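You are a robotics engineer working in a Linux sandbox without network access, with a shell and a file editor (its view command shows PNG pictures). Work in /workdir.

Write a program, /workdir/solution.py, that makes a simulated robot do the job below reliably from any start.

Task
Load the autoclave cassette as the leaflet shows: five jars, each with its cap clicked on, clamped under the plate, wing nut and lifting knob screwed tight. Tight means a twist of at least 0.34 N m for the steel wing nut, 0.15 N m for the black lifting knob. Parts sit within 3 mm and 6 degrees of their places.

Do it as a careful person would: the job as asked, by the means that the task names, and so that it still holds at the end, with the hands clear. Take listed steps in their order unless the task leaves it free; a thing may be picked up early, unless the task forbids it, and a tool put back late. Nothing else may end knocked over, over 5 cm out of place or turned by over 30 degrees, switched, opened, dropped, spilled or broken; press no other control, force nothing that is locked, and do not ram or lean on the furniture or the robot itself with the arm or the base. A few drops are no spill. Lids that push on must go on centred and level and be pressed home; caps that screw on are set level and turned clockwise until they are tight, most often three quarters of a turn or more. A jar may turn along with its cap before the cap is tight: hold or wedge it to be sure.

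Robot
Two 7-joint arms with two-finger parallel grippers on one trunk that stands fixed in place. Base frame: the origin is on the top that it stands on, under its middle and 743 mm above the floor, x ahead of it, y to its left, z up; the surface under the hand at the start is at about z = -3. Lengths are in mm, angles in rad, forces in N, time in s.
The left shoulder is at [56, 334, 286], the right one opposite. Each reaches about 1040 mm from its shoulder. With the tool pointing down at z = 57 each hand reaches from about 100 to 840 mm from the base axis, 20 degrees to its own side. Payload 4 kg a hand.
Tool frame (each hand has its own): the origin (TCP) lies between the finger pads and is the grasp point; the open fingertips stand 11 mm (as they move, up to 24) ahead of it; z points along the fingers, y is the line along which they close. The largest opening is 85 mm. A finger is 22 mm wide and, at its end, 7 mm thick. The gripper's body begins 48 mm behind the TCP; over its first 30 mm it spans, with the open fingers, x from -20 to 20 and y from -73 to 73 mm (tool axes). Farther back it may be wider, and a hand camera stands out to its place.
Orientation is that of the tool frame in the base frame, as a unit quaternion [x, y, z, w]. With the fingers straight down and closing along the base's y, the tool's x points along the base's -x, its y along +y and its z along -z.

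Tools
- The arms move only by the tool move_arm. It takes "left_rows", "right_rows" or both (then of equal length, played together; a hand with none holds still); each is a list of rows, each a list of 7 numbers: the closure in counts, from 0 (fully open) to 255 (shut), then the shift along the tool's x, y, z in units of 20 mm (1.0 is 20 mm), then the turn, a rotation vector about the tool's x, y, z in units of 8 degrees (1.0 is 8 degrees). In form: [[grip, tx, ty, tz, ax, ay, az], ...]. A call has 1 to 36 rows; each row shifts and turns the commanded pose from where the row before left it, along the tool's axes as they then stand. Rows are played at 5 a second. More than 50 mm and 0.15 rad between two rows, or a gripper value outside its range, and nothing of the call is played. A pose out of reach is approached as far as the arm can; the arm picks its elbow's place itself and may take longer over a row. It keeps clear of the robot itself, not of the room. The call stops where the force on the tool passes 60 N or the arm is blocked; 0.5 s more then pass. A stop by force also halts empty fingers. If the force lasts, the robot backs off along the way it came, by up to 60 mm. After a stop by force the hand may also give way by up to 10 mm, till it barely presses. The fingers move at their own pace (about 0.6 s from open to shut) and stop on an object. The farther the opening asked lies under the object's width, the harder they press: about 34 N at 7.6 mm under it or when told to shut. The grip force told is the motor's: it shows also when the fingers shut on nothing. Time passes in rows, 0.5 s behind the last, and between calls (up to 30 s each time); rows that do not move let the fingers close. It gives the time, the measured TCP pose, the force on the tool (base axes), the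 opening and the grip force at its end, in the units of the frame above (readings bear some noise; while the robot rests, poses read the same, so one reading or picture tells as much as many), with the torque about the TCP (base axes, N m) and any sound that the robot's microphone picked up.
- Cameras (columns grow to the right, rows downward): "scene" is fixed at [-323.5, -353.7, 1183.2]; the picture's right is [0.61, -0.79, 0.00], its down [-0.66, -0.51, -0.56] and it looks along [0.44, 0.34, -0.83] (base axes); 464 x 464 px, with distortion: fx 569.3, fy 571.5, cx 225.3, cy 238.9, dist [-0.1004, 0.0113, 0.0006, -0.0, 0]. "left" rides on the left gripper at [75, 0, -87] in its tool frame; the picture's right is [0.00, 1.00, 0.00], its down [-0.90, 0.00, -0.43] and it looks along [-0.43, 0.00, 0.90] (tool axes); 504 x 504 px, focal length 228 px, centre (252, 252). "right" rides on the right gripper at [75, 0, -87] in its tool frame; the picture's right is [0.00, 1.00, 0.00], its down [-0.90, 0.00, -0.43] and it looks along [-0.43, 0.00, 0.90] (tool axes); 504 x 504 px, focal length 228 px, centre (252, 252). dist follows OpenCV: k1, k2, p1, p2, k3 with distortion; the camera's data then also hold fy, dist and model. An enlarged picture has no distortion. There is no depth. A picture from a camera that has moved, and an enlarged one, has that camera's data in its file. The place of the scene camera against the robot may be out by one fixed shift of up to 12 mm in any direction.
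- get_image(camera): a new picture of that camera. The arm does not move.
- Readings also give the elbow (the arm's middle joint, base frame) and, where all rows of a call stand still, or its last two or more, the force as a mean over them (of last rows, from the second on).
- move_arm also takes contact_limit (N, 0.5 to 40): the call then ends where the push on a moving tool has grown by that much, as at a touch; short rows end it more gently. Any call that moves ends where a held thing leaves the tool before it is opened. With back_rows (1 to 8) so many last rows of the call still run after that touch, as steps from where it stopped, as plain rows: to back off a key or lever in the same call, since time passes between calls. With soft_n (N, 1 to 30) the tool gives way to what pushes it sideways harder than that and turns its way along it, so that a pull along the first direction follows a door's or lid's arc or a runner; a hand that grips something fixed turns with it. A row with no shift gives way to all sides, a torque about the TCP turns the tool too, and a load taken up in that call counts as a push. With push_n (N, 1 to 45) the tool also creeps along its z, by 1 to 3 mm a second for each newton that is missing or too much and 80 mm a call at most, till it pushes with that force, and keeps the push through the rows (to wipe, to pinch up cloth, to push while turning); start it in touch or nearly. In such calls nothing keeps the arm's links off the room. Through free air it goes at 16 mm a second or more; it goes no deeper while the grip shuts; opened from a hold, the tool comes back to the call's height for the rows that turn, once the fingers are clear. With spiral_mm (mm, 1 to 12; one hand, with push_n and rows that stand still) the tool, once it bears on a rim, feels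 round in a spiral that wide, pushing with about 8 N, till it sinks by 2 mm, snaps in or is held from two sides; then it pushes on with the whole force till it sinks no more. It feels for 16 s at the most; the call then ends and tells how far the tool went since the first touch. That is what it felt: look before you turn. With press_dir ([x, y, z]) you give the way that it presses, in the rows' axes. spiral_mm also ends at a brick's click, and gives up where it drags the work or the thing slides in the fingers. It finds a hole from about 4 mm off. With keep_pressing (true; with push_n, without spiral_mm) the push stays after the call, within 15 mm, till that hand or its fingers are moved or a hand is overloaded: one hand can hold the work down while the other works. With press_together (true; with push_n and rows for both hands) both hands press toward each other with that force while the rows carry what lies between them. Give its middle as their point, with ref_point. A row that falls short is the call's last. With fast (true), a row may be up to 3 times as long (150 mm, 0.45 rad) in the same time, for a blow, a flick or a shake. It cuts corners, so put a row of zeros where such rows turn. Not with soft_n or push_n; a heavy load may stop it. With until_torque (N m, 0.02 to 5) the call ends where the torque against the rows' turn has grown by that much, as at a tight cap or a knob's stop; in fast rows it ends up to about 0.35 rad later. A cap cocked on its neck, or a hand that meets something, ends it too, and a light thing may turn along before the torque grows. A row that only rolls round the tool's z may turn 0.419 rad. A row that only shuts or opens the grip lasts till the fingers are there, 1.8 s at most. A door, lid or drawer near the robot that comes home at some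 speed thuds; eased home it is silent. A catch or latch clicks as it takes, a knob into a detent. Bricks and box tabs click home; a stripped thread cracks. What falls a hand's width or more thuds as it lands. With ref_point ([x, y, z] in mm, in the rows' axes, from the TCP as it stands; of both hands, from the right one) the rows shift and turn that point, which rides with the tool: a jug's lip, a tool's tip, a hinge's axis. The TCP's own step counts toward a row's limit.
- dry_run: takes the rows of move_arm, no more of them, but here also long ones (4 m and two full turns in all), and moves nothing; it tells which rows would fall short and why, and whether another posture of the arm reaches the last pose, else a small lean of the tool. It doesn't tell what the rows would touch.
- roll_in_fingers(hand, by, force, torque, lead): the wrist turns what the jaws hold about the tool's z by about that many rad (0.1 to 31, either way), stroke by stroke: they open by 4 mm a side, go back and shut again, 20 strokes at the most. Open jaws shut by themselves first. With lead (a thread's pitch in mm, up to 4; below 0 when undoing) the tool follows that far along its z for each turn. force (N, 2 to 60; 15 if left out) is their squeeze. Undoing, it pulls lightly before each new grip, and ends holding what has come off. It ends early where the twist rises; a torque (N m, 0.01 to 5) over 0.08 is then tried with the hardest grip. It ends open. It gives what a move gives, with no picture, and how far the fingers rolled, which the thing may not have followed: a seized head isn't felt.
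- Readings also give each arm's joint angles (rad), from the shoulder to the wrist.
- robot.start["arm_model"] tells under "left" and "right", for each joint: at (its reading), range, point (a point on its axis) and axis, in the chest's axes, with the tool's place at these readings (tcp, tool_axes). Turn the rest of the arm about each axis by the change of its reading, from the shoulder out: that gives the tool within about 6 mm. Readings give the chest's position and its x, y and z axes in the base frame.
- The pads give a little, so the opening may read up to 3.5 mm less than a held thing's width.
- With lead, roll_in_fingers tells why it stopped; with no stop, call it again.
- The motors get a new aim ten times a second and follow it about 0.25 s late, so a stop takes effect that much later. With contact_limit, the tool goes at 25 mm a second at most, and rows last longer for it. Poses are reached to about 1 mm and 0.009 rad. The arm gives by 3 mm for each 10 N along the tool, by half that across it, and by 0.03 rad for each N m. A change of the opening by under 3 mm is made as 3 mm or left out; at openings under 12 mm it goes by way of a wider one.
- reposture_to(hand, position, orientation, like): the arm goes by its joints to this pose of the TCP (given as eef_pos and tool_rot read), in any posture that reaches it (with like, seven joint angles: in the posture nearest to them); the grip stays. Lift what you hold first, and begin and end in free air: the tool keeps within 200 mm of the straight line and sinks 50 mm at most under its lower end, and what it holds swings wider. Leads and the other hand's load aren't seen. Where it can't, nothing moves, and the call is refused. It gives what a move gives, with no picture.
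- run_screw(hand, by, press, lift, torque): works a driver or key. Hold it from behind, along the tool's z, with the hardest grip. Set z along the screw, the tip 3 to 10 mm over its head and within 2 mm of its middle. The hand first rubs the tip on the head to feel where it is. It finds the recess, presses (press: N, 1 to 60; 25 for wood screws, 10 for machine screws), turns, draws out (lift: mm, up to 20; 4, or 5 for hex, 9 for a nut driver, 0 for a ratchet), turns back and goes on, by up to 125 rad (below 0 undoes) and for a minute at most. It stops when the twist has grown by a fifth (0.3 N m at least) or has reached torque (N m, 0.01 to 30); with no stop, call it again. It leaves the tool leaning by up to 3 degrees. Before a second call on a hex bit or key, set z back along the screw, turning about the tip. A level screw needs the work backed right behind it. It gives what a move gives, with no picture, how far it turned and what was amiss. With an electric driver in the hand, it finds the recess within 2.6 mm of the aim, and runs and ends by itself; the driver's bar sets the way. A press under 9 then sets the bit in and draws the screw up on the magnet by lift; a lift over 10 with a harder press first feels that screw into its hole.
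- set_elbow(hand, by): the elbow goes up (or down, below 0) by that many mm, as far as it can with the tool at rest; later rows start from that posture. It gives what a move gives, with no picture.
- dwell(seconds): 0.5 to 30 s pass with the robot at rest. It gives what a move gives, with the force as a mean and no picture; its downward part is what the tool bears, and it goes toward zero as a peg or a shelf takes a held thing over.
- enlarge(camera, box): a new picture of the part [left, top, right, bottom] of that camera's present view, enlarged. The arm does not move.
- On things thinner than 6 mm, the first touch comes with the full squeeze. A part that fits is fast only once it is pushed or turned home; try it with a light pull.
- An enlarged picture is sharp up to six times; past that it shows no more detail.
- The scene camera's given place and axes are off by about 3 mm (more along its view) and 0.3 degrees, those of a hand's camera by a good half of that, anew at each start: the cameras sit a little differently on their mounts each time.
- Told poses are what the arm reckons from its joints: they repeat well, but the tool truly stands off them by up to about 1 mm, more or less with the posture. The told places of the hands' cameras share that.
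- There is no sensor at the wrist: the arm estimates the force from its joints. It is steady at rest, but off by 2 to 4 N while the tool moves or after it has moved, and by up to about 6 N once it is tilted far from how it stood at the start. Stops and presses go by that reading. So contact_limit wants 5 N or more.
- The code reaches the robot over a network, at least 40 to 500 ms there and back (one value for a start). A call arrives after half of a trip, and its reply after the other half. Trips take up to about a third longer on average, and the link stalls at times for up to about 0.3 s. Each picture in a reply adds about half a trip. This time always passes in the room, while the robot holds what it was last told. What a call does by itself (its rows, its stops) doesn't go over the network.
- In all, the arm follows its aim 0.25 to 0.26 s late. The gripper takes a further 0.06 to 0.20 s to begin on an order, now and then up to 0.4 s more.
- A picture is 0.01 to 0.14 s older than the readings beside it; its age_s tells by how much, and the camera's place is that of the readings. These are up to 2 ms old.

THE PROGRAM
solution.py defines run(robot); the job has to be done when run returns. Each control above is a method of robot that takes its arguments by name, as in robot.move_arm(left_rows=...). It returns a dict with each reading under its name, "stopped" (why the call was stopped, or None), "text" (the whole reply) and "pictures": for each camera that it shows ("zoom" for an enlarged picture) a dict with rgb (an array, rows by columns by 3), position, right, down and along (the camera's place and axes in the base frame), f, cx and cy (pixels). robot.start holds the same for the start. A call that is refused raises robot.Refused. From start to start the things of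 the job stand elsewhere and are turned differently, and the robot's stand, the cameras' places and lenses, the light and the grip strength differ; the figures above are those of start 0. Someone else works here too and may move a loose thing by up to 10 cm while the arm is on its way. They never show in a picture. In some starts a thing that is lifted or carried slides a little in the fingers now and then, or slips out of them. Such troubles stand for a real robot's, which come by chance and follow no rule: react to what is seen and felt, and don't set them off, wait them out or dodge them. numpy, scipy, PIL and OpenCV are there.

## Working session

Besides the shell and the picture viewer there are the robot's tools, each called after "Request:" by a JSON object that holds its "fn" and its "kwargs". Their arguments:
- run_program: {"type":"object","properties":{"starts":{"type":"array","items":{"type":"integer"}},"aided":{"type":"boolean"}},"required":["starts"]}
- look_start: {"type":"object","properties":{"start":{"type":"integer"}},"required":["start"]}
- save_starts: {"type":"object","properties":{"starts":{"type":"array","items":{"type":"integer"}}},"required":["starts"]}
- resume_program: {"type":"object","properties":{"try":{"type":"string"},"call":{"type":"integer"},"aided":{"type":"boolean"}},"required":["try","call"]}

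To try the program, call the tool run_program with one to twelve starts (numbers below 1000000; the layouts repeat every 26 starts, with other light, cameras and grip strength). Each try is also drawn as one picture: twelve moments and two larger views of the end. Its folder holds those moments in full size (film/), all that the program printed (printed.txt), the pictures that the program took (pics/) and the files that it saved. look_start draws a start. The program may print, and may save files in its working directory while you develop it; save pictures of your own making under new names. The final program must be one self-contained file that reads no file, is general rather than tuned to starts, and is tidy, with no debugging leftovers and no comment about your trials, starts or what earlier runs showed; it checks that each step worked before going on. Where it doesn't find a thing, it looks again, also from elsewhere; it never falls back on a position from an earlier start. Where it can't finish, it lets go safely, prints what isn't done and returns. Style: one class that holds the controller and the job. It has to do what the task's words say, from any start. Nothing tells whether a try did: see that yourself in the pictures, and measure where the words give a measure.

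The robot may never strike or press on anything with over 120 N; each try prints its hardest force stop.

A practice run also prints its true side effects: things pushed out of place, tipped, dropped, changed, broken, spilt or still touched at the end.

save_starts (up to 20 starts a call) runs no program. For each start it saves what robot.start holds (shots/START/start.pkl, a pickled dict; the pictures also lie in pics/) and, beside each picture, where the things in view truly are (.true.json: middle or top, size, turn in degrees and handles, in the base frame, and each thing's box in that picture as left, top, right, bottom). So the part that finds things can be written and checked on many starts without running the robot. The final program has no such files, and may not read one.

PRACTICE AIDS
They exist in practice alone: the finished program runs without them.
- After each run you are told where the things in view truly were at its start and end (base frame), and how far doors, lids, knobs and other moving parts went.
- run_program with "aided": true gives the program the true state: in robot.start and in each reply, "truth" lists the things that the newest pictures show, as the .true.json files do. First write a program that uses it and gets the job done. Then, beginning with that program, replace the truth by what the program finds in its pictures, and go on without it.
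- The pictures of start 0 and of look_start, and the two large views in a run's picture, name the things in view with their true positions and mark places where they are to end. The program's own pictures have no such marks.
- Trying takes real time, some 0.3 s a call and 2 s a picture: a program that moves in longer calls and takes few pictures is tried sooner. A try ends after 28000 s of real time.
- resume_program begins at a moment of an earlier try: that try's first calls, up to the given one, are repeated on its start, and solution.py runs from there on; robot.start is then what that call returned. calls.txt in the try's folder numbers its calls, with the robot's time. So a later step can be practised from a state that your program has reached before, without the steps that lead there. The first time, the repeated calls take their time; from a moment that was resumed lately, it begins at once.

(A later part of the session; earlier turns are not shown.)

```bash
cd /workdir && sed -n 420,860p loader.py
```

```text
        self.opening = dict.fromkeys(HANDS, 85.0)
        self.held = dict.fromkeys(HANDS)
        self.parked = dict.fromkeys(HANDS, False)
        self.sounds = []
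        self.knocks = 0
        self.table = 0.0
        self.things = []
        self.boards = []
        self.leaflet = None
        self.cassette = Record(p=np.array([340.0, 0.0, self.table]), R=np.eye(3))  # where the search for it begins
        self.filled = {kind: set() for kind in PARTS}
        self.lost_at = None
        self.misses = []
        self.searches = 0

    # ------------------------------------------------------------------ moving

    def call(self, control, **arguments):
        reply = getattr(self.robot, control)(**arguments)
        if "left_eef_pos" in reply:
            self.state = reply
        if reply.get("heard"):
            self.sounds += [sound.strip() for sound in str(reply["heard"]).split(",")]
        return reply

    def pose(self, hand):
        return (np.array(self.state[hand + "_eef_pos"], float),
                Rotation.from_quat(self.state[hand + "_tool_rot"]).as_matrix())

    def nearer_hand(self, point):
        return min(HANDS, key=lambda hand: np.linalg.norm(point - self.shoulder[hand]) + 200 * self.parked[hand])

    def rows(self, hand, poses, step, angle=0.145):
        """Rows of move_arm that lead from the commanded pose through the poses."""
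        grip = float(np.clip(round((85.2 - self.opening[hand]) / 0.336), 0, 255)) if self.opening[hand] else 255.0
        rows, (p0, R0) = [], self.aim[hand]
        for p, R in poses:
            spin = rotvec(R0.T @ R)
            n = int(max(1, np.ceil(np.linalg.norm(p - p0) / step), np.ceil(np.linalg.norm(spin) / angle)))
            for i in range(n):
                shift = (R0 @ turn(spin, i / n)).T @ (p - p0) / n
                rows.append([grip, *(shift / 20).tolist(), *(spin / n / (8 * DEG)).tolist()])
            p0, R0 = p, R
        return rows

    def play(self, hand, poses, step=49.0, rest=0, angle=0.145, **options):
        """Moves through the poses.  Returns why the move ended early, or None."""
        start, end = self.aim[hand][0], poses[-1]
        rows = self.rows(hand, list(poses) + [end] * rest, step, angle)
        self.parked[hand] = False
        for first in range(0, len(rows), 36):
            reply = self.call("move_arm", **{hand + "_rows": rows[first:first + 36]}, **options)
            trouble = reply["stopped"] or next((key for key in reply if "out of reach" in key), None)
            if trouble:
                break
        p, R = self.pose(hand)
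        way = end[0] - start
        if trouble and "row's line" in trouble and len(poses) == 1 and way.any():
            self.aim[hand] = (start + way * np.dot(p - start, way) / np.dot(way, way), end[1])
        elif trouble:
            self.aim[hand] = (p, R)
        elif rest and not options:
            # The commanded pose is never told, so it is re-estimated whenever the hand rests in free air.
            error, twist = p - end[0], rotvec(R @ end[1].T)
            gain = 1.0 if np.linalg.norm(error) > 2.5 or np.linalg.norm(twist) > 0.015 else 0.3
            self.aim[hand] = (end[0] + gain * error, turn(twist, gain) @ end[1])
        else:
            self.aim[hand] = end
        return trouble

    def shift(self, hand, by, **options):
        p, R = self.aim[hand]
        return self.play(hand, [(p + by, R)], **options)

    def rise(self, hand, height):
        """Lifts the hand straight up to a height over the table."""
        self.shift(hand, UP * max(1.0, self.table + height - self.aim[hand][0][2]), step=25, rest=2)

    def jaws(self, hand, width):
        """Sets the opening (0 shuts the jaws) and returns the opening reached."""
        self.opening[hand] = reached = width
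        for _ in range(4):
            self.play(hand, [self.aim[hand]])
            before, reached = reached, self.state[hand + "_gripper_width"]
            if min(abs(reached - before), abs(reached - width)) < 1.5:
                break
        return reached

    def feasible(self, hand, poses):
        """Asks the arm whether it can follow the poses from where it stands."""
        rows = self.rows(hand, poses, 400.0, 1.0)
        try:
            return "every row is in reach" in self.call("dry_run", **{hand + "_rows": rows})["text"]
        except self.robot.Refused:
            return False

    def arm_terms(self, hand, p, R):
        """The wrist's distance from the shoulder, its bearing, and the tool's roll from mid-range."""
        wrist = p - WRIST * R[..., 2] - self.shoulder[hand]
        bearing = np.arctan2(wrist[..., 1], wrist[..., 0])
        return np.linalg.norm(wrist, axis=-1), bearing, wrap(heading_of(R) - bearing - np.pi)

    def in_reach(self, hand, p, R, slack=0.0):
        """Whether poses lie in the arm's reach with the elbow up and the wrist well bent."""
        distance, bearing, roll = self.arm_terms(hand, p, R)
        rise = np.arcsin(((p - WRIST * R[..., 2])[..., 2] - self.shoulder[hand][2]) / distance)
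        dip = np.arccos(np.clip((FOREARM ** 2 + distance ** 2 - UPPER_ARM ** 2) / (2 * FOREARM * distance), -1, 1)) - rise
        ahead, aside, up = np.moveaxis(np.einsum("...i,...ij->...j", R[..., 2], turn(UP, bearing)), -1, 0)
        bend = -ahead * np.sin(dip) - up * np.cos(dip) + 0.45 * np.abs(aside)
        return ((distance > WRIST_REACH[0] - 4 * slack) & (distance < WRIST_REACH[1] + 10 * slack)
                & (np.abs(roll) < (155 + 30 * slack) * DEG) & (np.abs(bearing) < 125 * DEG) & (bend > 0.22 - 0.08 * slack))

    def present_roll(self, hand):
        """The roll from mid-range, on the branch that the wrist's joints are on."""
        joints = self.state[hand + "_joint angles"]
        rough = (joints[6] + joints[4] * np.cos(joints[5])) * (-1 if hand == "left" else 1)
        return rough + wrap(self.arm_terms(hand, *self.aim[hand])[2] - rough)

    def sweep(self, hand, start, end, arc):
        """Poses from start to end, straight or round the shoulder, that never roll through the wrist's stop."""
        bearings = [self.arm_terms(hand, *pose)[1] for pose in (start, end)]
        headings = [bearings[0] + self.present_roll(hand), bearings[1] + self.arm_terms(hand, *end)[2]]
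        hub = self.shoulder[hand] * [1, 1, 0]
        frames = [turn(UP, -b * arc) for b in bearings]
        places = [F @ (pose[0] - hub) for F, pose in zip(frames, (start, end))]
        leans = [F @ pose[1][:, 2] for F, pose in zip(frames, (start, end))]

        def pose_at(t):
            F = turn(UP, arc * np.interp(t, (0, 1), bearings))
            lean = F @ (leans[0] + t * (leans[1] - leans[0]))
            R = swing(-UP, lean / np.linalg.norm(lean)) @ tool_axes(np.interp(t, (0, 1), headings) + np.pi)
            return hub + F @ (places[0] + t * (places[1] - places[0])), R

        fine = [pose_at(t) for t in np.linspace(0, 1, 13)]
        rows = max(max(np.linalg.norm(b[0] - a[0]) / 48, np.linalg.norm(rotvec(a[1].T @ b[1])) / 0.14)
                   for a, b in zip(fine, fine[1:])) * 12
        return [pose_at(t) for t in np.linspace(0, 1, int(rows) + 2)]

    def route(self, hand, goal, then=()):
        """The lowest clear way to the goal (up, across, down) that the arm can follow, or None."""
        start = self.aim[hand]
        if np.linalg.norm(goal[0] - start[0]) < 130 and np.linalg.norm(rotvec(start[1].T @ goal[1])) < 0.5:
            ways = [(start[0][2], goal[0][2], 0)]
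        else:
            ways = []
        floor = (min if self.leaflet else max)(start[0][2], goal[0][2])
        for level in np.arange(floor, max(self.table + 380, floor + 1), 20):
            ways += [(max(level, start[0][2]), max(level, goal[0][2]), arc) for arc in (0, 1)]
        asked = 0
        for z0, z1, arc in dict.fromkeys(ways):
            ends = [(np.r_[p[:2], z], R) for (p, R), z in ((start, z0), (goal, z1))]
            across = self.sweep(hand, *ends, arc)
            points = np.array([p for p, _ in across])
            axes = np.array([R for _, R in across])
            if not self.in_reach(hand, points[1:], axes[1:], slack=1.0).all():
                continue
            below = np.linspace(ends[1][0], goal[0], 8)
            points = np.vstack([points, (points[1:] + points[:-1]) / 2, below])
            axes = np.vstack([axes, axes[1:], [goal[1]] * len(below)])
            if self.clearance(points, axes, self.opening[hand], self.held[hand], ground=True).min() < 12:
                continue
            coarse = across[:-1:max(2, len(across) // 12)]
            if self.feasible(hand, coarse + [ends[1], goal] + list(then)):
                rise = [ends[0]] * 2 if z0 > start[0][2] else []
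                return rise + across[1:] + ([ends[1], goal] if z1 > goal[0][2] else [])
            asked += 1
            if asked == 3:
                break
        return None

    def travel(self, hand, goal, then=(), rest=2):
        """Goes to the goal if there is a way there, and on to the poses that are to follow."""
        self.park(HANDS[hand == "left"])
        if self.twisted(hand, 1.7):
            self.park(hand)
        return self.follow(hand, self.route(hand, goal, then), rest)

    def follow(self, hand, way, rest=0):
        """Plays a route in legs, between which the elbow is kept up."""
        if way is None:
            return False
        legs = np.array_split(np.arange(len(way)), len(way) // 11 + 1)
        for leg in legs:
            if self.play(hand, [way[i] for i in leg], rest=rest * (leg is legs[-1])):
                self.knocks += "left the tool" not in self.state["text"]
                if self.knocks > 2:
                    raise RuntimeError("the arm keeps meeting something on its way")
                return False
            self.raise_elbow(hand)
        return True

    def swivel(self, hand):
        """How far the elbow has swung from its highest place round the line from shoulder to wrist."""
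        p, R = self.pose(hand)
        line = p - WRIST * R[:, 2] - self.shoulder[hand]
        side = np.cross(UP, line)
        elbow = self.state[hand + "_elbow"] - self.shoulder[hand]
        return np.arctan2(elbow @ side * np.linalg.norm(line), elbow @ np.cross(line, side))

    def raise_elbow(self, hand):
        if abs(self.swivel(hand)) > SWIVEL[hand] * DEG:
            with suppress(self.robot.Refused):
                self.call("set_elbow", hand=hand, by=300)

    def twisted(self, hand, limit):
        """Whether the upper arm has rolled past a limit, or the wrist has folded over."""
        joints = self.state[hand + "_joint angles"]
        return abs(joints[2]) > limit or abs(joints[4]) > 2.3 or joints[5] < 0

    def park(self, hand):
        """Moves an arm up and out of the other's way, and back into its usual posture."""
        if self.parked[hand]:
            return
        pose = self.outward(hand, self.shoulder[hand] + PARKING[hand])
        if not self.follow(hand, self.route(hand, pose)) or self.twisted(hand, 0.8):
            self.rise(hand, 380)
            for _ in range(3):
                if not self.reposture(hand, pose, POSTURE[hand]) or not self.twisted(hand, 0.8):
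                    break
        self.parked[hand] = True

    def reposture(self, hand, pose, joints):
        """Goes by the joints, through free air, to a pose.  Tells whether it got there."""
        with suppress(self.robot.Refused):
            self.call("reposture_to", hand=hand, position=pose[0].tolist(), like=joints,
                      orientation=Rotation.from_matrix(pose[1]).as_quat().tolist())
            self.aim[hand] = self.pose(hand)
            self.play(hand, [self.aim[hand]], rest=2)
        return np.linalg.norm(self.aim[hand][0] - pose[0]) < 5

    def outward(self, hand, place, roll=0.0, pitch=0.0):
        """The pose at a place whose camera stands on the side away from the shoulder."""
        p = np.array(place, float)
        away = p - self.shoulder[hand]
        return p, tool_axes(np.arctan2(away[1], away[0]) + np.pi + roll, pitch)

    # --------------------------------------------------------------- obstacles

    def seat(self, kind, index):
        """Where a part's foot rests in the cassette; the nut's and the knob's before they are screwed down."""
        aside = POCKETS[index] if kind in ("jar", "cap") else (0, 0)
        return self.cassette.p + self.cassette.R @ (*aside, SEAT[kind])

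    def free_seats(self, kind):
        return [index for index in range(5 if kind in ("jar", "cap") else 1) if index not in self.filled[kind]]

    def due(self):
        """The kind of part that goes in next, or None."""
        return next((kind for kind in PARTS if self.free_seats(kind)), None)

    def seat_under(self, thing):
        """The free seat that a part sits on, or None."""
        play = (4.5, 4.5, 13 if thing.kind in SCREWS else 4.5)
        return next((index for index in self.free_seats(thing.kind) if thing.R[2, 2] > np.cos(7 * DEG)
                     and np.linalg.norm((thing.p - self.seat(thing.kind, index)) / play) < 1), None)

    def tiers(self):
        """The cassette and its load, as upright cylinders (x, y, radius, top)."""
        tiers = [(*self.cassette.p[:2], 92, self.table + 24)]
        tiers += [(*self.cassette.p[:2], 86, self.table + 88.5) for _ in self.filled["plate"]]
        for kind, part in PARTS.items():
            radius = part.width / 2 if kind == "plate" else part.radius
            tiers += [(*self.seat(kind, index)[:2], radius, self.table + TOP[kind]) for index in self.filled[kind]]
        return tiers

    def posts(self, without):
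        """What stands on the table, as upright cylinders (x, y, radius, top)."""
        posts = [(*s[:2], 46, s[2] + 50) for s in self.shoulder.values()] + [(0, 0, 60, self.table + 110)]
        for thing in self.things:
            if thing is without:
                continue
            part, axis = PARTS[thing.kind], thing.R[:, 2]
            rise = part.radius * np.hypot(*axis[:2])
            if thing.kind == "plate":
                posts += [(*thing.p[:2], 86, thing.p[2] + 5 + rise), (*thing.p[:2], 17, thing.p[2] + 21)]
            else:
                ends = [thing.p + axis * h for h in (0, part.height)]
                top = max(end[2] for end in ends) + rise
                posts += [(*end[:2], part.radius, top) for end in ends[:1 + (rise > 1)]]
        return np.array(posts + self.tiers() + [(*self.cassette.p[:2], 7, self.table + ROD_TOP)], float)

    def ground(self, points, margin=1.5):
        """The height of the table, a board or the cassette under points."""
        height = np.full(points.shape[:-1], self.table)
        for board in self.boards:
            local = np.abs((points - board.p) @ board.R)[..., :2]
            height[(local < BOARD[:2] / 2 + margin).all(-1)] = self.table + BOARD[2]
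        for x, y, radius, top in self.tiers():
            height[(np.hypot(points[..., 0] - x, points[..., 1] - y) < radius + margin) & (height < top)] = top
        return height

    def grounded(self, point):
        return np.r_[point[:2], self.ground(point[None], 0)]

    def room_distance(self, points):
        """Distance from the leaflet, and from the basket and the window sill that stand square with it."""
        if self.leaflet is None:
            return np.full(points.shape[:-1], np.inf)
        x, y, z = np.moveaxis((points - self.leaflet.p) @ self.leaflet.R, -1, 0)
        leaflet = np.maximum.reduce([0.45 * z - 0.893 * x, z - 270, np.abs(y) - 225])
        y = y - ((self.cassette.p - self.leaflet.p) @ self.leaflet.R)[1]
        basket = np.maximum.reduce([-x - 35, y + 195, z - 125])
        return np.minimum.reduce([leaflet, basket, y + 590])

    def clearance(self, points, axes, width, held=None, without=None, ground=False):
        """The least distance of the hand, and of what it holds, from all obstacles, for each pose."""
        spheres = hand_spheres(held.width if held else width)
        if held:
            part = PARTS[held.kind]
            hull = np.vstack([ring_of(r, h, int(r / 3.5) + 1) for h in (0, min(part.height, 4 + 66 * (part.radius < 50)))
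                              for r in np.arange(part.radius, -1, -21)])
            spheres = np.vstack([spheres, np.c_[held.p + hull @ held.R.T, np.zeros(len(hull))]])
        world = points[:, None] + np.einsum("nij,sj->nsi", axes, spheres[:, :3])
        posts = self.posts(without)
        side = np.linalg.norm(world[:, :, None, :2] - posts[:, :2], axis=-1) - posts[:, 2]
        above = world[:, :, None, 2] - posts[:, 3]
        distance = np.where((side > 0) & (above > 0), np.hypot(side, above), np.maximum(side, above)).min(-1)
        distance = np.minimum(distance, self.room_distance(world)) - spheres[:, 3]
        height = world[..., 2] - spheres[:, 3] - self.ground(world, 10)
        if not ground:
            height[:, :24] = np.inf
        return np.minimum(distance, height).min(-1)

    # ------------------------------------------------------------ grasp planning

    def grips(self, thing):
        """All ways to put the pads on a thing: (tool axes, point between the pads, width, opening, penalty)."""
        part, axis = PARTS[thing.kind], thing.R[:, 2]

        def fan(frame, spins, leans=(0, 10, 20, 30, 38, 46)):
            leans = turn(SIDEWAYS, np.unique([*leans, *np.negative(leans)]) * DEG)
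            spins = turn(UP, np.add.outer((0, 180), spins).ravel() * DEG)
            return (frame @ spins[:, None] @ leans @ DOWNWARD).reshape(-1, 3, 3)

        if abs(axis[2]) < 0.75:
            level, leans = turn(UP, np.arctan2(axis[1], axis[0])), (0, 15, 30, 38, 46, 54)
            point = thing.p + {"knob": part.band, "nut": WING[-1][1]}.get(thing.kind, part.height / 2) * axis
            width, ajar = (2 * part.radius, 66) if thing.kind == "nut" else (part.width, part.ajar)
            grips = [(fan(turn(axis, roll * DEG) @ level, [0], leans), point, width, ajar, abs(roll) / 2)
                     for roll in (0, 14, -14)]
            if thing.kind == "knob":
                grips += [(fan(level, [90], leans), middle_of(thing), part.height, 50, 70),
                          (fan(level, [18, -18, 32, -32, 72, -72], leans), point, part.width, 54, 45)]
            return grips
        own = thing.R if axis[2] > 0 else thing.R @ DOWNWARD
        point = middle_of(thing) + (part.band - part.height / 2) * (own[:, 2] if thing.kind == "jar" else axis)
        if thing.kind == "nut":
            return [(fan(own, [0]), point, part.width, part.ajar, 0),
                    (fan(own, [20, -20, 35, -35]), point, part.width, part.ajar, 4),
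                    (fan(own, [90]), thing.p + WING[-1][1] * axis, 2 * part.radius, 66, 15)]
        # One of the spins runs along the nearest board's edge.
        board = min(self.boards, key=lambda board: np.linalg.norm(board.p - thing.p), default=self.cassette)
        return [(fan(swing(UP, own[:, 2]) @ board.R, np.arange(0, 180, 15)), point, part.width, part.ajar, 0)]

    def posture_cost(self, hand, places, axes, roll_wanted=0.0):
        distance, _, roll = self.arm_terms(hand, places, axes)
        return (0.8 * (roll - roll_wanted) ** 2 + 8 * np.maximum(0, np.abs(roll) - 2)
                + 1.2 * np.abs(roll - self.present_roll(hand)) * (roll_wanted == 0)
                + 0.04 * np.maximum(0, distance - 620) + 0.1 * np.maximum(0, 275 - distance))

    def grasps(self, thing, hands=HANDS):
        """The clear grasps of a thing that lie in reach, best first.

        A direct grasp lets the hand fit the thing at once; a righting one lets it stand the thing up.
        """
        part, found = PARTS[thing.kind], []
        for axes, point, width, ajar, penalty in self.grips(thing):
            x, z = axes[..., 0], axes[..., 2]
            # A leaning pad holds a flat thing with its lower corner.
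            corner = np.clip(-20 * x[:, 2], -6, 6) * (part.height < 25)
            places = point - corner[:, None] * x - (fingertip(width) - part.depth[0]) * z
            tips = np.vstack([hand_spheres(w)[:24] for w in (width - 2, (width + ajar) / 2, ajar)])
            world = places[:, None] + np.einsum("nij,sj->nsi", axes, tips[:, :3])
            lack = np.maximum(0, (self.ground(world) + 1.8 + tips[:, 3] - world[..., 2]).max(-1)) / -z[:, 2]
            places, depth = places - lack[:, None] * z, part.depth[0] - lack
            back = 62 + max(0, part.height - part.band) * 0.9
            room = np.min([self.clearance(places - b * z, axes, ajar, without=thing) for b in (0, back / 2, back)], 0)
            lean = np.arccos(np.clip(-z @ thing.R[:, 2], -1, 1)) / DEG
            tilt = np.arccos(np.clip(-z[:, 2], -1, 1)) / DEG
            direct = (lean < part.lean) & (penalty == 0) & ((part.lean > 5) | (tilt < 3)) & (depth >= 0)
            righting = (lean < 62) & (penalty < 70)
            cost = (np.where(direct, 0.5 * lean, np.where(righting, 25 + np.maximum(0, lean - 45), 70)) + penalty
                    + 0.12 * tilt + 1.5 * lack + 0.04 * np.maximum(0, 25 - room) ** 2)
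            for hand in hands:
                reach = self.in_reach(hand, places, axes) & self.in_reach(hand, places - back * z, axes)
                total = cost + 5 * self.parked[hand] + 30 * self.misses_at(thing, [hand])
                total += self.posture_cost(hand, places, axes)
                for i in np.flatnonzero(reach & (room > 3) & (depth >= part.depth[1])):
                    found.append(Record(hand=hand, pose=(places[i], axes[i]), hover=(places[i] - back * z[i], axes[i]),
                                        point=point, width=width, ajar=ajar, cost=total[i], direct=direct[i]))
        return sorted(found, key=lambda grasp: grasp.cost)

    def placings(self, hand, points, tilt=0.0, roll_wanted=0.0):
        """The clear tool poses that set the held part on one of the points with its axis at a tilt, best first."""
        held, part = self.held[hand], PARTS[self.held[hand].kind]
        hinge = np.cross(UP, held.R[:, 2]) + 1e-6 * SIDEWAYS
        up = DOWNWARD @ turn(hinge / np.linalg.norm(hinge), tilt) @ held.R[:, 2]
        axes = turn(UP, np.arange(0, 360, 6 if len(points) == 1 else 15) * DEG) @ swing(up, UP) @ DOWNWARD
        lift = max(r * np.sin(tilt) + (part.height / 2 - h) * np.cos(tilt) for r, h in part.hull)
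        places = (np.array(points)[:, None] + lift * UP - axes @ middle_of(held)).reshape(-1, 3)
        axes = np.tile(axes, (len(points), 1, 1))
        reach = self.in_reach(hand, places, axes) & self.in_reach(hand, places + 60 * UP, axes)
        places, axes = places[reach], axes[reach]
        room = np.min([self.clearance(places - b * axes[..., 2], axes, held.width + RELEASE) for b in (0, 30, 60)], 0)
        cost = (self.posture_cost(hand, places, axes, roll_wanted) + 0.08 * np.maximum(0, 25 - room) ** 2
                + 0.01 * np.linalg.norm(places - self.aim[hand][0], axis=-1))
        on_rod = np.linalg.norm((points[0] - self.cassette.p)[:2]) < 10
        return [(places[i], axes[i]) for i in np.argsort(cost) if on_rod or room[i] > 2]

    def free_spots(self, hand, radius):
        """Level, empty places near the cassette where the hand can take a thing from straight above."""
        grid = np.mgrid[-150:121:30, -360:361:30, 0:1].reshape(3, -1).T
        spots = self.cassette.p + grid @ self.leaflet.R.T
        posts = self.posts(None)
        room = (np.linalg.norm(spots[:, None, :2] - posts[:, :2], axis=-1) - posts[:, 2]).min(-1)
        away = np.linalg.norm((spots - self.shoulder[hand])[:, :2], axis=-1)
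        spots[:, 2] = self.ground(spots, radius + 18)
        good = ((spots[:, 2] == self.ground(spots, -radius - 18)) & (room > max(radius + 10, 50))
                & (away > 320) & (away < 580) & (self.room_distance(spots + 60 * UP) > 70))
        return spots[good][np.argsort(-np.minimum(room[good], 90), kind="stable")][:30]

    # ------------------------------------------------------------------ pictures

    def picture(self, hand, point=None, radius=None, box=None):
        """A hand camera's picture, whole or enlarged to a box or to the surroundings of a point."""
        mount, (p, R) = self.mount[hand], self.pose(hand)
        if point is not None:
            local = (point - p) @ R
            half = np.clip(mount.f * radius / max((local - mount.p) @ mount.R[:, 2], 1), 42, mount.size / 2)
            middle = np.clip(project(mount, local), half, mount.size - half)
            box = [*(middle - half), *(middle + half)]
        if box is None:
            shot = self.call("get_image", camera=hand)["pictures"][hand]
        else:
            shot = self.call("enlarge", camera=hand, box=[float(edge) for edge in box])["pictures"]["zoom"]
        camera = corrected(camera_of(shot), self.correction[hand])
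        camera.hand, camera.tool, camera.width = hand, self.pose(hand), self.state[hand + "_gripper_width"]
        camera.free, camera.whole = hand_mask(camera), box is None
        return camera

    def settle(self, guess, pictures):
```

```bash
cd /workdir && sed -n 860,1200p loader.py
```

```text
    def settle(self, guess, pictures):
        """Fits a part near a guess and scores the match.  One that nearly stands level is set exactly so."""
        thing, _ = refine(guess, pictures, [6, 6, 3, 0.2, 0.2, 0.2], 2 + PARTS[guess.kind].width / 25)
        part, axis, middle = PARTS[thing.kind], thing.R[:, 2], middle_of(thing)
        under = middle[2] - part.height / 2 - self.ground(middle[None], 3)[0]
        if abs(axis[2]) > np.cos(5 * DEG) and abs(under) < 2.5:
            level = posed(thing.kind, middle - under * UP, swing(axis, np.sign(axis[2]) * UP) @ thing.R)
            thing, _ = refine(level, pictures, [2, 2, 0.2, 1e-4, 1e-4, 0.1], 1.5)
        hull = thing.p + np.vstack([ring_of(r, h, 16) for r, h in part.hull]) @ thing.R.T
        afloat = abs((hull[:, 2] - self.ground(hull, 0)).min()) * (self.seat_under(thing) is None)
        unusual = axis[2] < (0.7 if thing.kind in ("ring", "nut") else -0.7)
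        thing.score = (thing.edges + 0.5 * thing.colour - 0.03 * np.clip(afloat - 2, 0, 8)
                       - unusual * (0.2 if thing.kind == "ring" else 0.08) - 0.25 * abs(axis[2]) * np.hypot(*axis[:2]))
        return thing

    def identify(self, point, kinds, pictures, reach=18.0, expected=()):
        """The part that best matches what the pictures show on the ground near a point, or None."""
        views = details(pictures, point + 20 * UP, reach + max(PARTS[kind].radius + 35 for kind in kinds))
        found = [self.settle(guess, views) for guess in expected if views]
        for kind in kinds if views else ():
            guesses = scan(attitudes(kind, point), views, reach, np.clip(PARTS[kind].width / 14, 1.5, 3.5))
            found += [self.settle(guess, views) for guess in guesses[:3] if guess.score > max(0.15, 0.7 * guesses[0].score)]
        self.debug = found
        best = max(found, key=lambda thing: thing.score, default=None)
        if best and best.kind in ("jar", "cap", "ring") and best.score > 0.45:
            # It may lean on a board's edge, and it looks much the same the other way up.
            tips = [np.eye(3), *turn(ring_of(1, 0, 5), (7 if best.kind == "jar" else 14) * DEG)]
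            for flip in (np.eye(3), DOWNWARD)[:1 + (best.kind != "ring")]:
                guesses = [posed(best.kind, middle_of(best), best.R @ tip @ flip) for tip in tips]
                found += [self.settle(guess, views) for guess in scan(guesses, views, 6, 1.2)[:3]]
            best = max(found, key=lambda thing: thing.score)
        return best if best and best.score > PARTS[best.kind].match else None

    def missing(self, margin=-1.0):
        """The kinds of which the map holds too few, counting only parts that match by a margin."""
        known = [thing.kind for thing in self.things if thing.score > PARTS[thing.kind].match + margin]
        return [kind for kind in PARTS if known.count(kind) < len(self.free_seats(kind))]

    def misses_at(self, thing, hands=HANDS):
        """How often a close look has failed to show a part where the map has this one."""
        return sum(hand in hands and np.linalg.norm(thing.p - place) < 20 for hand, place in self.misses)

    def remember(self, thing):
        """Adds a part to the map.  Of those that overlap, or that are too many, the better matches stay."""
        if thing is None or any(np.linalg.norm(middle_of(thing) - self.seat(kind, index) - UP * part.height / 2) < 11
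                                for kind, part in PARTS.items() if kind == thing.kind for index in self.filled[kind]):
            return
        thing.score -= 0.1 * self.misses_at(thing)
        kept = []
        for new in sorted(self.things + [thing], key=lambda t: -t.score):
            apart = all(np.linalg.norm((middle_of(new) - middle_of(old))[:2])
                        > 0.4 * (PARTS[new.kind].width + PARTS[old.kind].width) for old in kept)
            if apart and sum(old.kind == new.kind for old in kept) < len(self.free_seats(new.kind)):
                kept.append(new)
        self.things = kept

    def recognise(self, pictures, near, radius):
        """Adds to the map the parts that the pictures show on the table near a point, till none is missing."""
        grid = np.mgrid[-100:760:4, -700:700:4, 0:1].T[0] + (self.table + 12) * UP
        x, y, _ = np.moveaxis((grid - self.leaflet.p) @ self.leaflet.R, -1, 0)
        on_table = (self.room_distance(grid) > 10) & (x < np.where(y > -225, -10, 160))
        on_table &= np.linalg.norm((grid - near)[..., :2], axis=-1) < radius
        busy = cv2.GaussianBlur(clutter(pictures, grid), (0, 0), 2)
        promise = (busy - median_filter(busy, 19)) * on_table
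        for _ in range(60):
            taken = [(middle_of(thing), PARTS[thing.kind].width / 2 + 22) for thing in self.things
                     if thing.score > PARTS[thing.kind].match + SURE]
            taken += [(self.cassette.p, 98), (0 * UP, 65)] + [(place, 50) for place in self.shoulder.values()]
            for place, size in taken:
                promise[np.linalg.norm((grid - place)[..., :2], axis=-1) < size] = 0
            if promise.max() < 0.03 or not self.missing(SURE):
                break
            point = grid.reshape(-1, 3)[promise.argmax()]
            promise[np.linalg.norm(grid - point, axis=-1) < 26] = 0
            self.remember(self.identify(self.grounded(point), self.missing(SURE), pictures))

    def find_fixture(self, guess, pictures, reach, turns):
        """Finds something large that stands level on the table, near a guess and turned from it by some degrees."""
        views = details(pictures, guess.p, 500)
        guesses = scan([changed(guess, R=R @ guess.R) for R in turn(UP, np.array(turns) * DEG)], views, reach, 3.5)
        return max((refine(guess, views, [6, 6, 2, 1e-4, 1e-4, 0.05], 5)[0] for guess in guesses[:3] if views),
                   key=lambda thing: thing.edges, default=changed(guess, edges=0.0))

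    def as_loaded(self):
        """The cassette with the circles that can be seen from above on what has been put in."""
        if self.filled["plate"]:
            circles = [(86.2, 88.5), (3.2, ROD_TOP), (16.4, 104.7)] + [(14, 117) for _ in self.filled["ring"]]
        else:
            circles = [(92, FLOOR)]
            for index, place in enumerate(POCKETS):
                circles += [(*circle, *place) for circle in (
                    [(24.3, 85.2), (25.3, 84)] if index in self.filled["cap"] else
                    [(19.75, 74.8), (19.8, 82)] if index in self.filled["jar"] else [(10.85, FLOOR), (28, 23.8)])]
        return changed(self.cassette, kind="cassette", shape=Record(profile=[], circles=circles, lines=[], warm=-1))

    def find_cassette(self, hand):
        """Looks for the cassette from high above."""
        away = self.outward(hand, self.cassette.p)[1]
        for offset in ((0, 0), (-140, 0), (60, 120), (60, -120)):
            place = self.cassette.p + away[:, :2] @ offset + SURVEY_HEIGHT * UP
            if self.travel(hand, self.outward(hand, place)):
                found = self.find_fixture(self.as_loaded(), [self.picture(hand)], 190, range(-35, 36, 5))
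                if found.edges > 0.3:
                    self.cassette = Record(p=np.r_[found.p[:2], self.table], R=found.R)
                    return
        raise RuntimeError("the cassette is not in sight")

    def calibrate(self, hand):
        """Finds a hand camera's true place from the dots in the pockets, and the table's height by touch."""
        for _ in range(3):
            dots, views = changed(self.cassette, kind="dots"), []
            for height, roll in ((300, -80), (190, -80), (300, 80), (190, 80)):
                if self.travel(hand, self.outward(hand, dots.p + height * UP, roll * DEG)):
                    views.append(analyse(self.picture(hand, dots.p + FLOOR * UP, 105)))
            singly = [refine(scan([dots], [view], 14, 2)[0], [view], [4, 4, 9, 1e-4, 1e-4, 0.05])[0] for view in views]
            if len(views) > 2:
                dots, correction = refine(changed(singly[0], p=np.mean([one.p for one in singly], 0)), views,
                                          [9, 9, 9, 0.002, 0.002, 0.1], 6, camera_spread=[2.5] * 3 + [0.005] * 3)
                top = dots.p + (ROD_TOP + fingertip(0)) * UP
                self.opening[hand] = 0
                if (dots.edges > 0.55 and not self.play(hand, [(top + 10 * UP, self.aim[hand][1])], 8, rest=5)
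                        and self.lower(hand, top - 10 * UP, force=6.0, step=1.5)):
                    self.table = self.pose(hand)[0][2] - fingertip(0) - ROD_TOP
                    correction[:3] += (self.table - dots.p[2]) * UP @ views[0].R
                    self.correction[hand] = correction
                    self.cassette = Record(p=np.r_[dots.p[:2], self.table], R=swing(dots.R[:, 2], UP) @ dots.R)
                    self.rise(hand, 230)
                    return
            self.rise(hand, 230)
            self.opening[hand] = 85.0
            self.find_cassette(hand)
        raise RuntimeError(f"the {hand} camera could not be calibrated")

    def view(self, hand, place):
        """Brings the open hand high over a place."""
        self.opening[hand] = 85.0
        return self.travel(hand, self.outward(hand, (*place[:2], self.table + SURVEY_HEIGHT)))

    def tour(self, hand, places, boxes=QUARTERS):
        """Whole and enlarged pictures from over each of the places."""
        return [self.picture(hand, box=box) for place in places if self.view(hand, place) for box in (None, *boxes)]

    def chart(self, pictures):
        """Maps the leaflet, the boards and the parts from pictures of the whole table."""
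        whole = [picture for picture in pictures if picture.whole]
        guess = Record(kind="leaflet", p=self.cassette.p + (190, 295, 0), R=np.eye(3))
        leaflet = self.find_fixture(guess, whole, 150, range(-24, 25, 2))
        if leaflet.edges < 0.3:
            return
        self.leaflet, self.boards, self.things = leaflet, [], []
        for side in (1, -1):
            guess = Record(kind="board", p=self.cassette.p + 275 * side * leaflet.R[:, 1], R=leaflet.R)
            board = self.find_fixture(guess, whole, 90, range(-10, 11, 2))
            self.boards += [board] * int(board.edges > 0.3)
        # Glare may blind one camera, so what both together do not show is sought in each alone.
        for hands in (HANDS, HANDS[:1], HANDS[1:]):
            chosen = [picture for picture in pictures if picture.hand in hands]
            if "plate" in self.missing(SURE):
                plate = self.find_fixture(changed(guess, kind="plate", p=guess.p + BOARD[2] * UP),
                                          [picture for picture in chosen if picture.whole], 220, [0])
                self.remember(self.identify(self.grounded(plate.p), ["plate"], chosen))
            if self.missing() and chosen:
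                self.recognise(chosen, self.cassette.p, np.inf)

    def survey(self):
        self.find_cassette("right")
        pictures = []
        for hand, boxes in (("right", QUARTERS), ("left", QUARTERS[2:])):
            self.calibrate(hand)
            pictures += self.tour(hand, SURVEY[hand], boxes)
        self.chart(pictures)
        while self.leaflet is None or self.missing() and not self.searches:
            self.search()

    def search(self):
        """Maps the table anew from other places, with each hand also looking at the other's side."""
        self.searches += 1
        if self.searches > 6:
            raise RuntimeError("not in sight: " + ", ".join(self.missing()))
        shift = ring_of(45, 0, 7)[3 * self.searches % 7, :2]
        pictures = self.tour("right", [(400, 110), *SURVEY["right"], (570, -20)] + shift)
        pictures += self.tour("left", [(330, -170), *SURVEY["left"]] + shift)
        self.chart(pictures)
        self.search_cassette(pictures)

    def search_cassette(self, pictures):
        """Looks for a missing part of the kind that is due on the cassette itself, seated or not."""
        kind = self.due()
        points = [self.seat(kind, index) for index in self.free_seats(kind)]
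        points += [self.grounded(self.cassette.p + self.cassette.R @ offset)
                   for offset in (*ring_of(65, 0, 10), *ring_of(30, 0, 5))]
        for point in points:
            if kind in self.missing(SURE):
                self.remember(self.identify(point, [kind], pictures, 24))

    def look_around(self, point):
        """Maps anew the surroundings of a point where a part went missing."""
        hand, pictures = self.nearer_hand(point), []
        away = self.outward(hand, point)[1]
        distance = np.clip(np.linalg.norm((point - self.shoulder[hand])[:2]) - 30, 180, 540)
        for aside in (-60, 60):
            if self.view(hand, self.shoulder[hand] + away[:, :2] @ (distance, aside)):
                pictures += [self.picture(hand), self.picture(hand, self.grounded(point), 190)]
        self.things = [thing for thing in self.things
                       if np.linalg.norm((thing.p - point)[:2]) > 120 or thing.kind == "plate"]
        self.recognise(pictures, point, 260)
        if np.linalg.norm((point - self.cassette.p)[:2]) < 200:
            self.search_cassette(pictures)

    def follow_boards(self, hand):
        """Updates the boards from a picture, as they slide easily."""
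        views = [analyse(self.picture(hand))]
        for board in self.boards:
            fitted, _ = refine(board, views, [5, 5, 0.1, 1e-4, 1e-4, 0.02], 6)
            if fitted.edges > 0.4:
                board.p, board.R = fitted.p, fitted.R

    def measure_held(self, hand):
        """Finds how the held part has slid and tipped between the pads."""
        held, part, (p, R) = self.held[hand], PARTS[self.held[hand].kind], self.pose(hand)
        guess = self.in_hand(hand)
        pivot = guess.p + guess.R[:, 2] * part.band
        views = [analyse(self.picture(hand, pivot, min(part.radius, 30) + 22))]
        spread = [0.8, 0.5, 2, 0.005, 0.04, 0.1 * (held.kind == "nut") + 0.005]
        fits = [refine(guess, views, spread, 2.0, R)[0]]
        slid = [changed(guess, p=guess.p - slide * UP) for slide in range(2, 17, 2)]
        fits += [refine(guess, views, spread, 2.0, R)[0] for guess in scan(slid, views, 1.3, 1.0, R)[:2]]
        tips = turn(np.mgrid[-2:3, -3:4, 0:1].reshape(3, -1).T @ R.T, 7 * DEG)
        tipped = [changed(guess, p=pivot + tip @ (guess.p - pivot) - slide * UP, R=tip @ guess.R)
                  for tip in tips for slide in (0, 6)]
        fits += [refine(guess, views, [2, 0.5, 3, 0.06, 0.06, 0.06], 2.0, R)[0]
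                 for guess in scan(tipped, views, 4, 1.0, R)[:3]]
        best = fits[np.argmax([fit.edges - doubt for fit, doubt in zip(fits, (0, 0.04, 0.04, 0.12, 0.12, 0.12))])]
        self.debug = fits
        if best.edges > 0.22:
            held.p, held.R = (best.p - p) @ R, R.T @ best.R

    def measure_seat(self, hand, kind, index):
        """Where exactly a seat is now.  None if the cassette had to be looked for, or a cap's jar is gone."""
        load, views = self.as_loaded(), [analyse(self.picture(hand, self.cassette.p + 50 * UP, 125))]
        turned = [changed(load, R=R @ load.R) for R in turn(UP, np.arange(-30, 31, 6) * DEG)]
        near, far = (refine(guess[0], views, [2, 2, 0.3, 1e-4, 1e-4, 0.03], 2.5)[0]
                     for guess in (scan([load], views, 4, 1.0), scan(turned, views, 50, 2.5)))
        found = far if far.edges > near.edges + 0.12 else near
        self.debug = [near, far]
        if found.edges < 0.22:
            self.find_cassette(hand)
            return None
        self.cassette = Record(p=np.r_[found.p[:2], self.table], R=found.R)
        seat = self.seat(kind, index)
        if kind != "jar":
            under = Record(kind="rod", p=self.cassette.p, R=np.eye(3))
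            under = changed(under, kind="jar", p=self.seat("jar", index)) if kind == "cap" else under
            under, _ = refine(under, views, [0.8, 0.8, 0.3, 1e-4, 1e-4, 1e-4], 1.5)
            self.debug.append(under)
            if under.edges > 0.3:
                seat[:2] = under.p[:2]
        return seat

    # ------------------------------------------------------- picking and placing

    def lower(self, hand, goal, force=8.0, step=4.5):
        """Moves to a point in a straight line and stops at a touch."""
        return self.play(hand, [(goal, self.aim[hand][1])], step=step, contact_limit=force)

    def in_hand(self, hand):
        """The held part in the base frame."""
        held, (p, R) = self.held[hand], self.pose(hand)
        return changed(held, p=p + R @ held.p, R=R @ held.R)

    def sink(self, hand, height, **options):
        """Lowers the held part's foot toward a height over the table.  Returns the height where it stopped."""
        p, R = self.aim[hand]
        drop = (p + R @ self.held[hand].p)[2] - self.table - height
        self.lower(hand, p - max(drop, 1.0) * UP, **options)
        return self.in_hand(hand).p[2] - self.table

    def holding(self, hand):
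        """Whether the part is still between the fingers."""
        held = self.held[hand]
        if held and "left the tool" in self.state["text"]:
            self.jaws(hand, self.opening[hand])
        if held and (self.state[hand + "_gripper_width"] < self.opening[hand] + 0.9
                     or self.state[hand + "_finger_force"] < 1.2):
            print(f"the {held.kind} has slipped out of the fingers")
            self.held[hand], self.lost_at = None, self.pose(hand)[0]
            self.rise(hand, 210)
        return self.held[hand] is not None

    def caught(self, hand, lift, force=8.0):
        """Pulls lightly and tells whether the held part stays where it is."""
        return self.lower(hand, self.aim[hand][0] + lift * UP, force, 2.5) is not None and self.holding(hand)

    def approach(self, thing):
        """Brings a camera over a thing, on the way to a grasp that the arm can make."""
        grasps = self.grasps(thing)
        for hand in dict.fromkeys(grasp.hand for grasp in grasps):
            tried = []
            for grasp in (grasp for grasp in grasps if grasp.hand == hand):
                p, R = grasp.hover
                if len(tried) == 10 or any(np.linalg.norm(rotvec(R.T @ other)) < 0.3 for other in tried):
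                    continue
                tried.append(R)
                self.opening[hand] = grasp.ajar
                for offset in ((-70, 0, -25), (0, 55, -35), (0, -55, -35), (0, 0, -45)):
                    view = (p + R @ offset, R)
                    if self.in_reach(hand, *view) and self.travel(hand, view, [grasp.hover, grasp.pose]):
                        return grasp
        return None

    def hover(self, grasp):
        self.opening[grasp.hand] = grasp.ajar
        return self.travel(grasp.hand, grasp.hover, [grasp.pose])

    def forget(self, thing):
        self.things = [other for other in self.things if other is not thing]

    def pick(self, thing):
        """Measures a part from two sides, grips it and lifts it.  Returns the hand, or None."""
        grasp, part, pictures = self.approach(thing), PARTS[thing.kind], []
        self.lost_at = middle_of(thing)
        if grasp is None:
            return None
        hand = grasp.hand
        self.follow_boards(hand)
        for _ in range(4):
            point = middle_of(thing)
            pictures = pictures[-2:] + [self.picture(hand, point, max(part.radius, part.height / 2) + 28)]
            point[2] = min(self.grounded(point)[2], thing.p[2] + BOARD[2])
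            seen = self.identify(point, [thing.kind], pictures, expected=[thing])
            if seen is None:
                self.misses.append((hand, thing.p))
                self.forget(thing)
                self.rise(hand, 210)
                return None
            thing.p, thing.R = seen.p, seen.R
            p, R = self.aim[hand]
            nearest = sorted(self.grasps(thing, [hand])[:40],
                             key=lambda g: g.cost + 12 * np.linalg.norm(rotvec(R.T @ g.pose[1])))
            grasp = next((g for g in nearest[:12] if self.hover(g)), None)
            if grasp is None:
```

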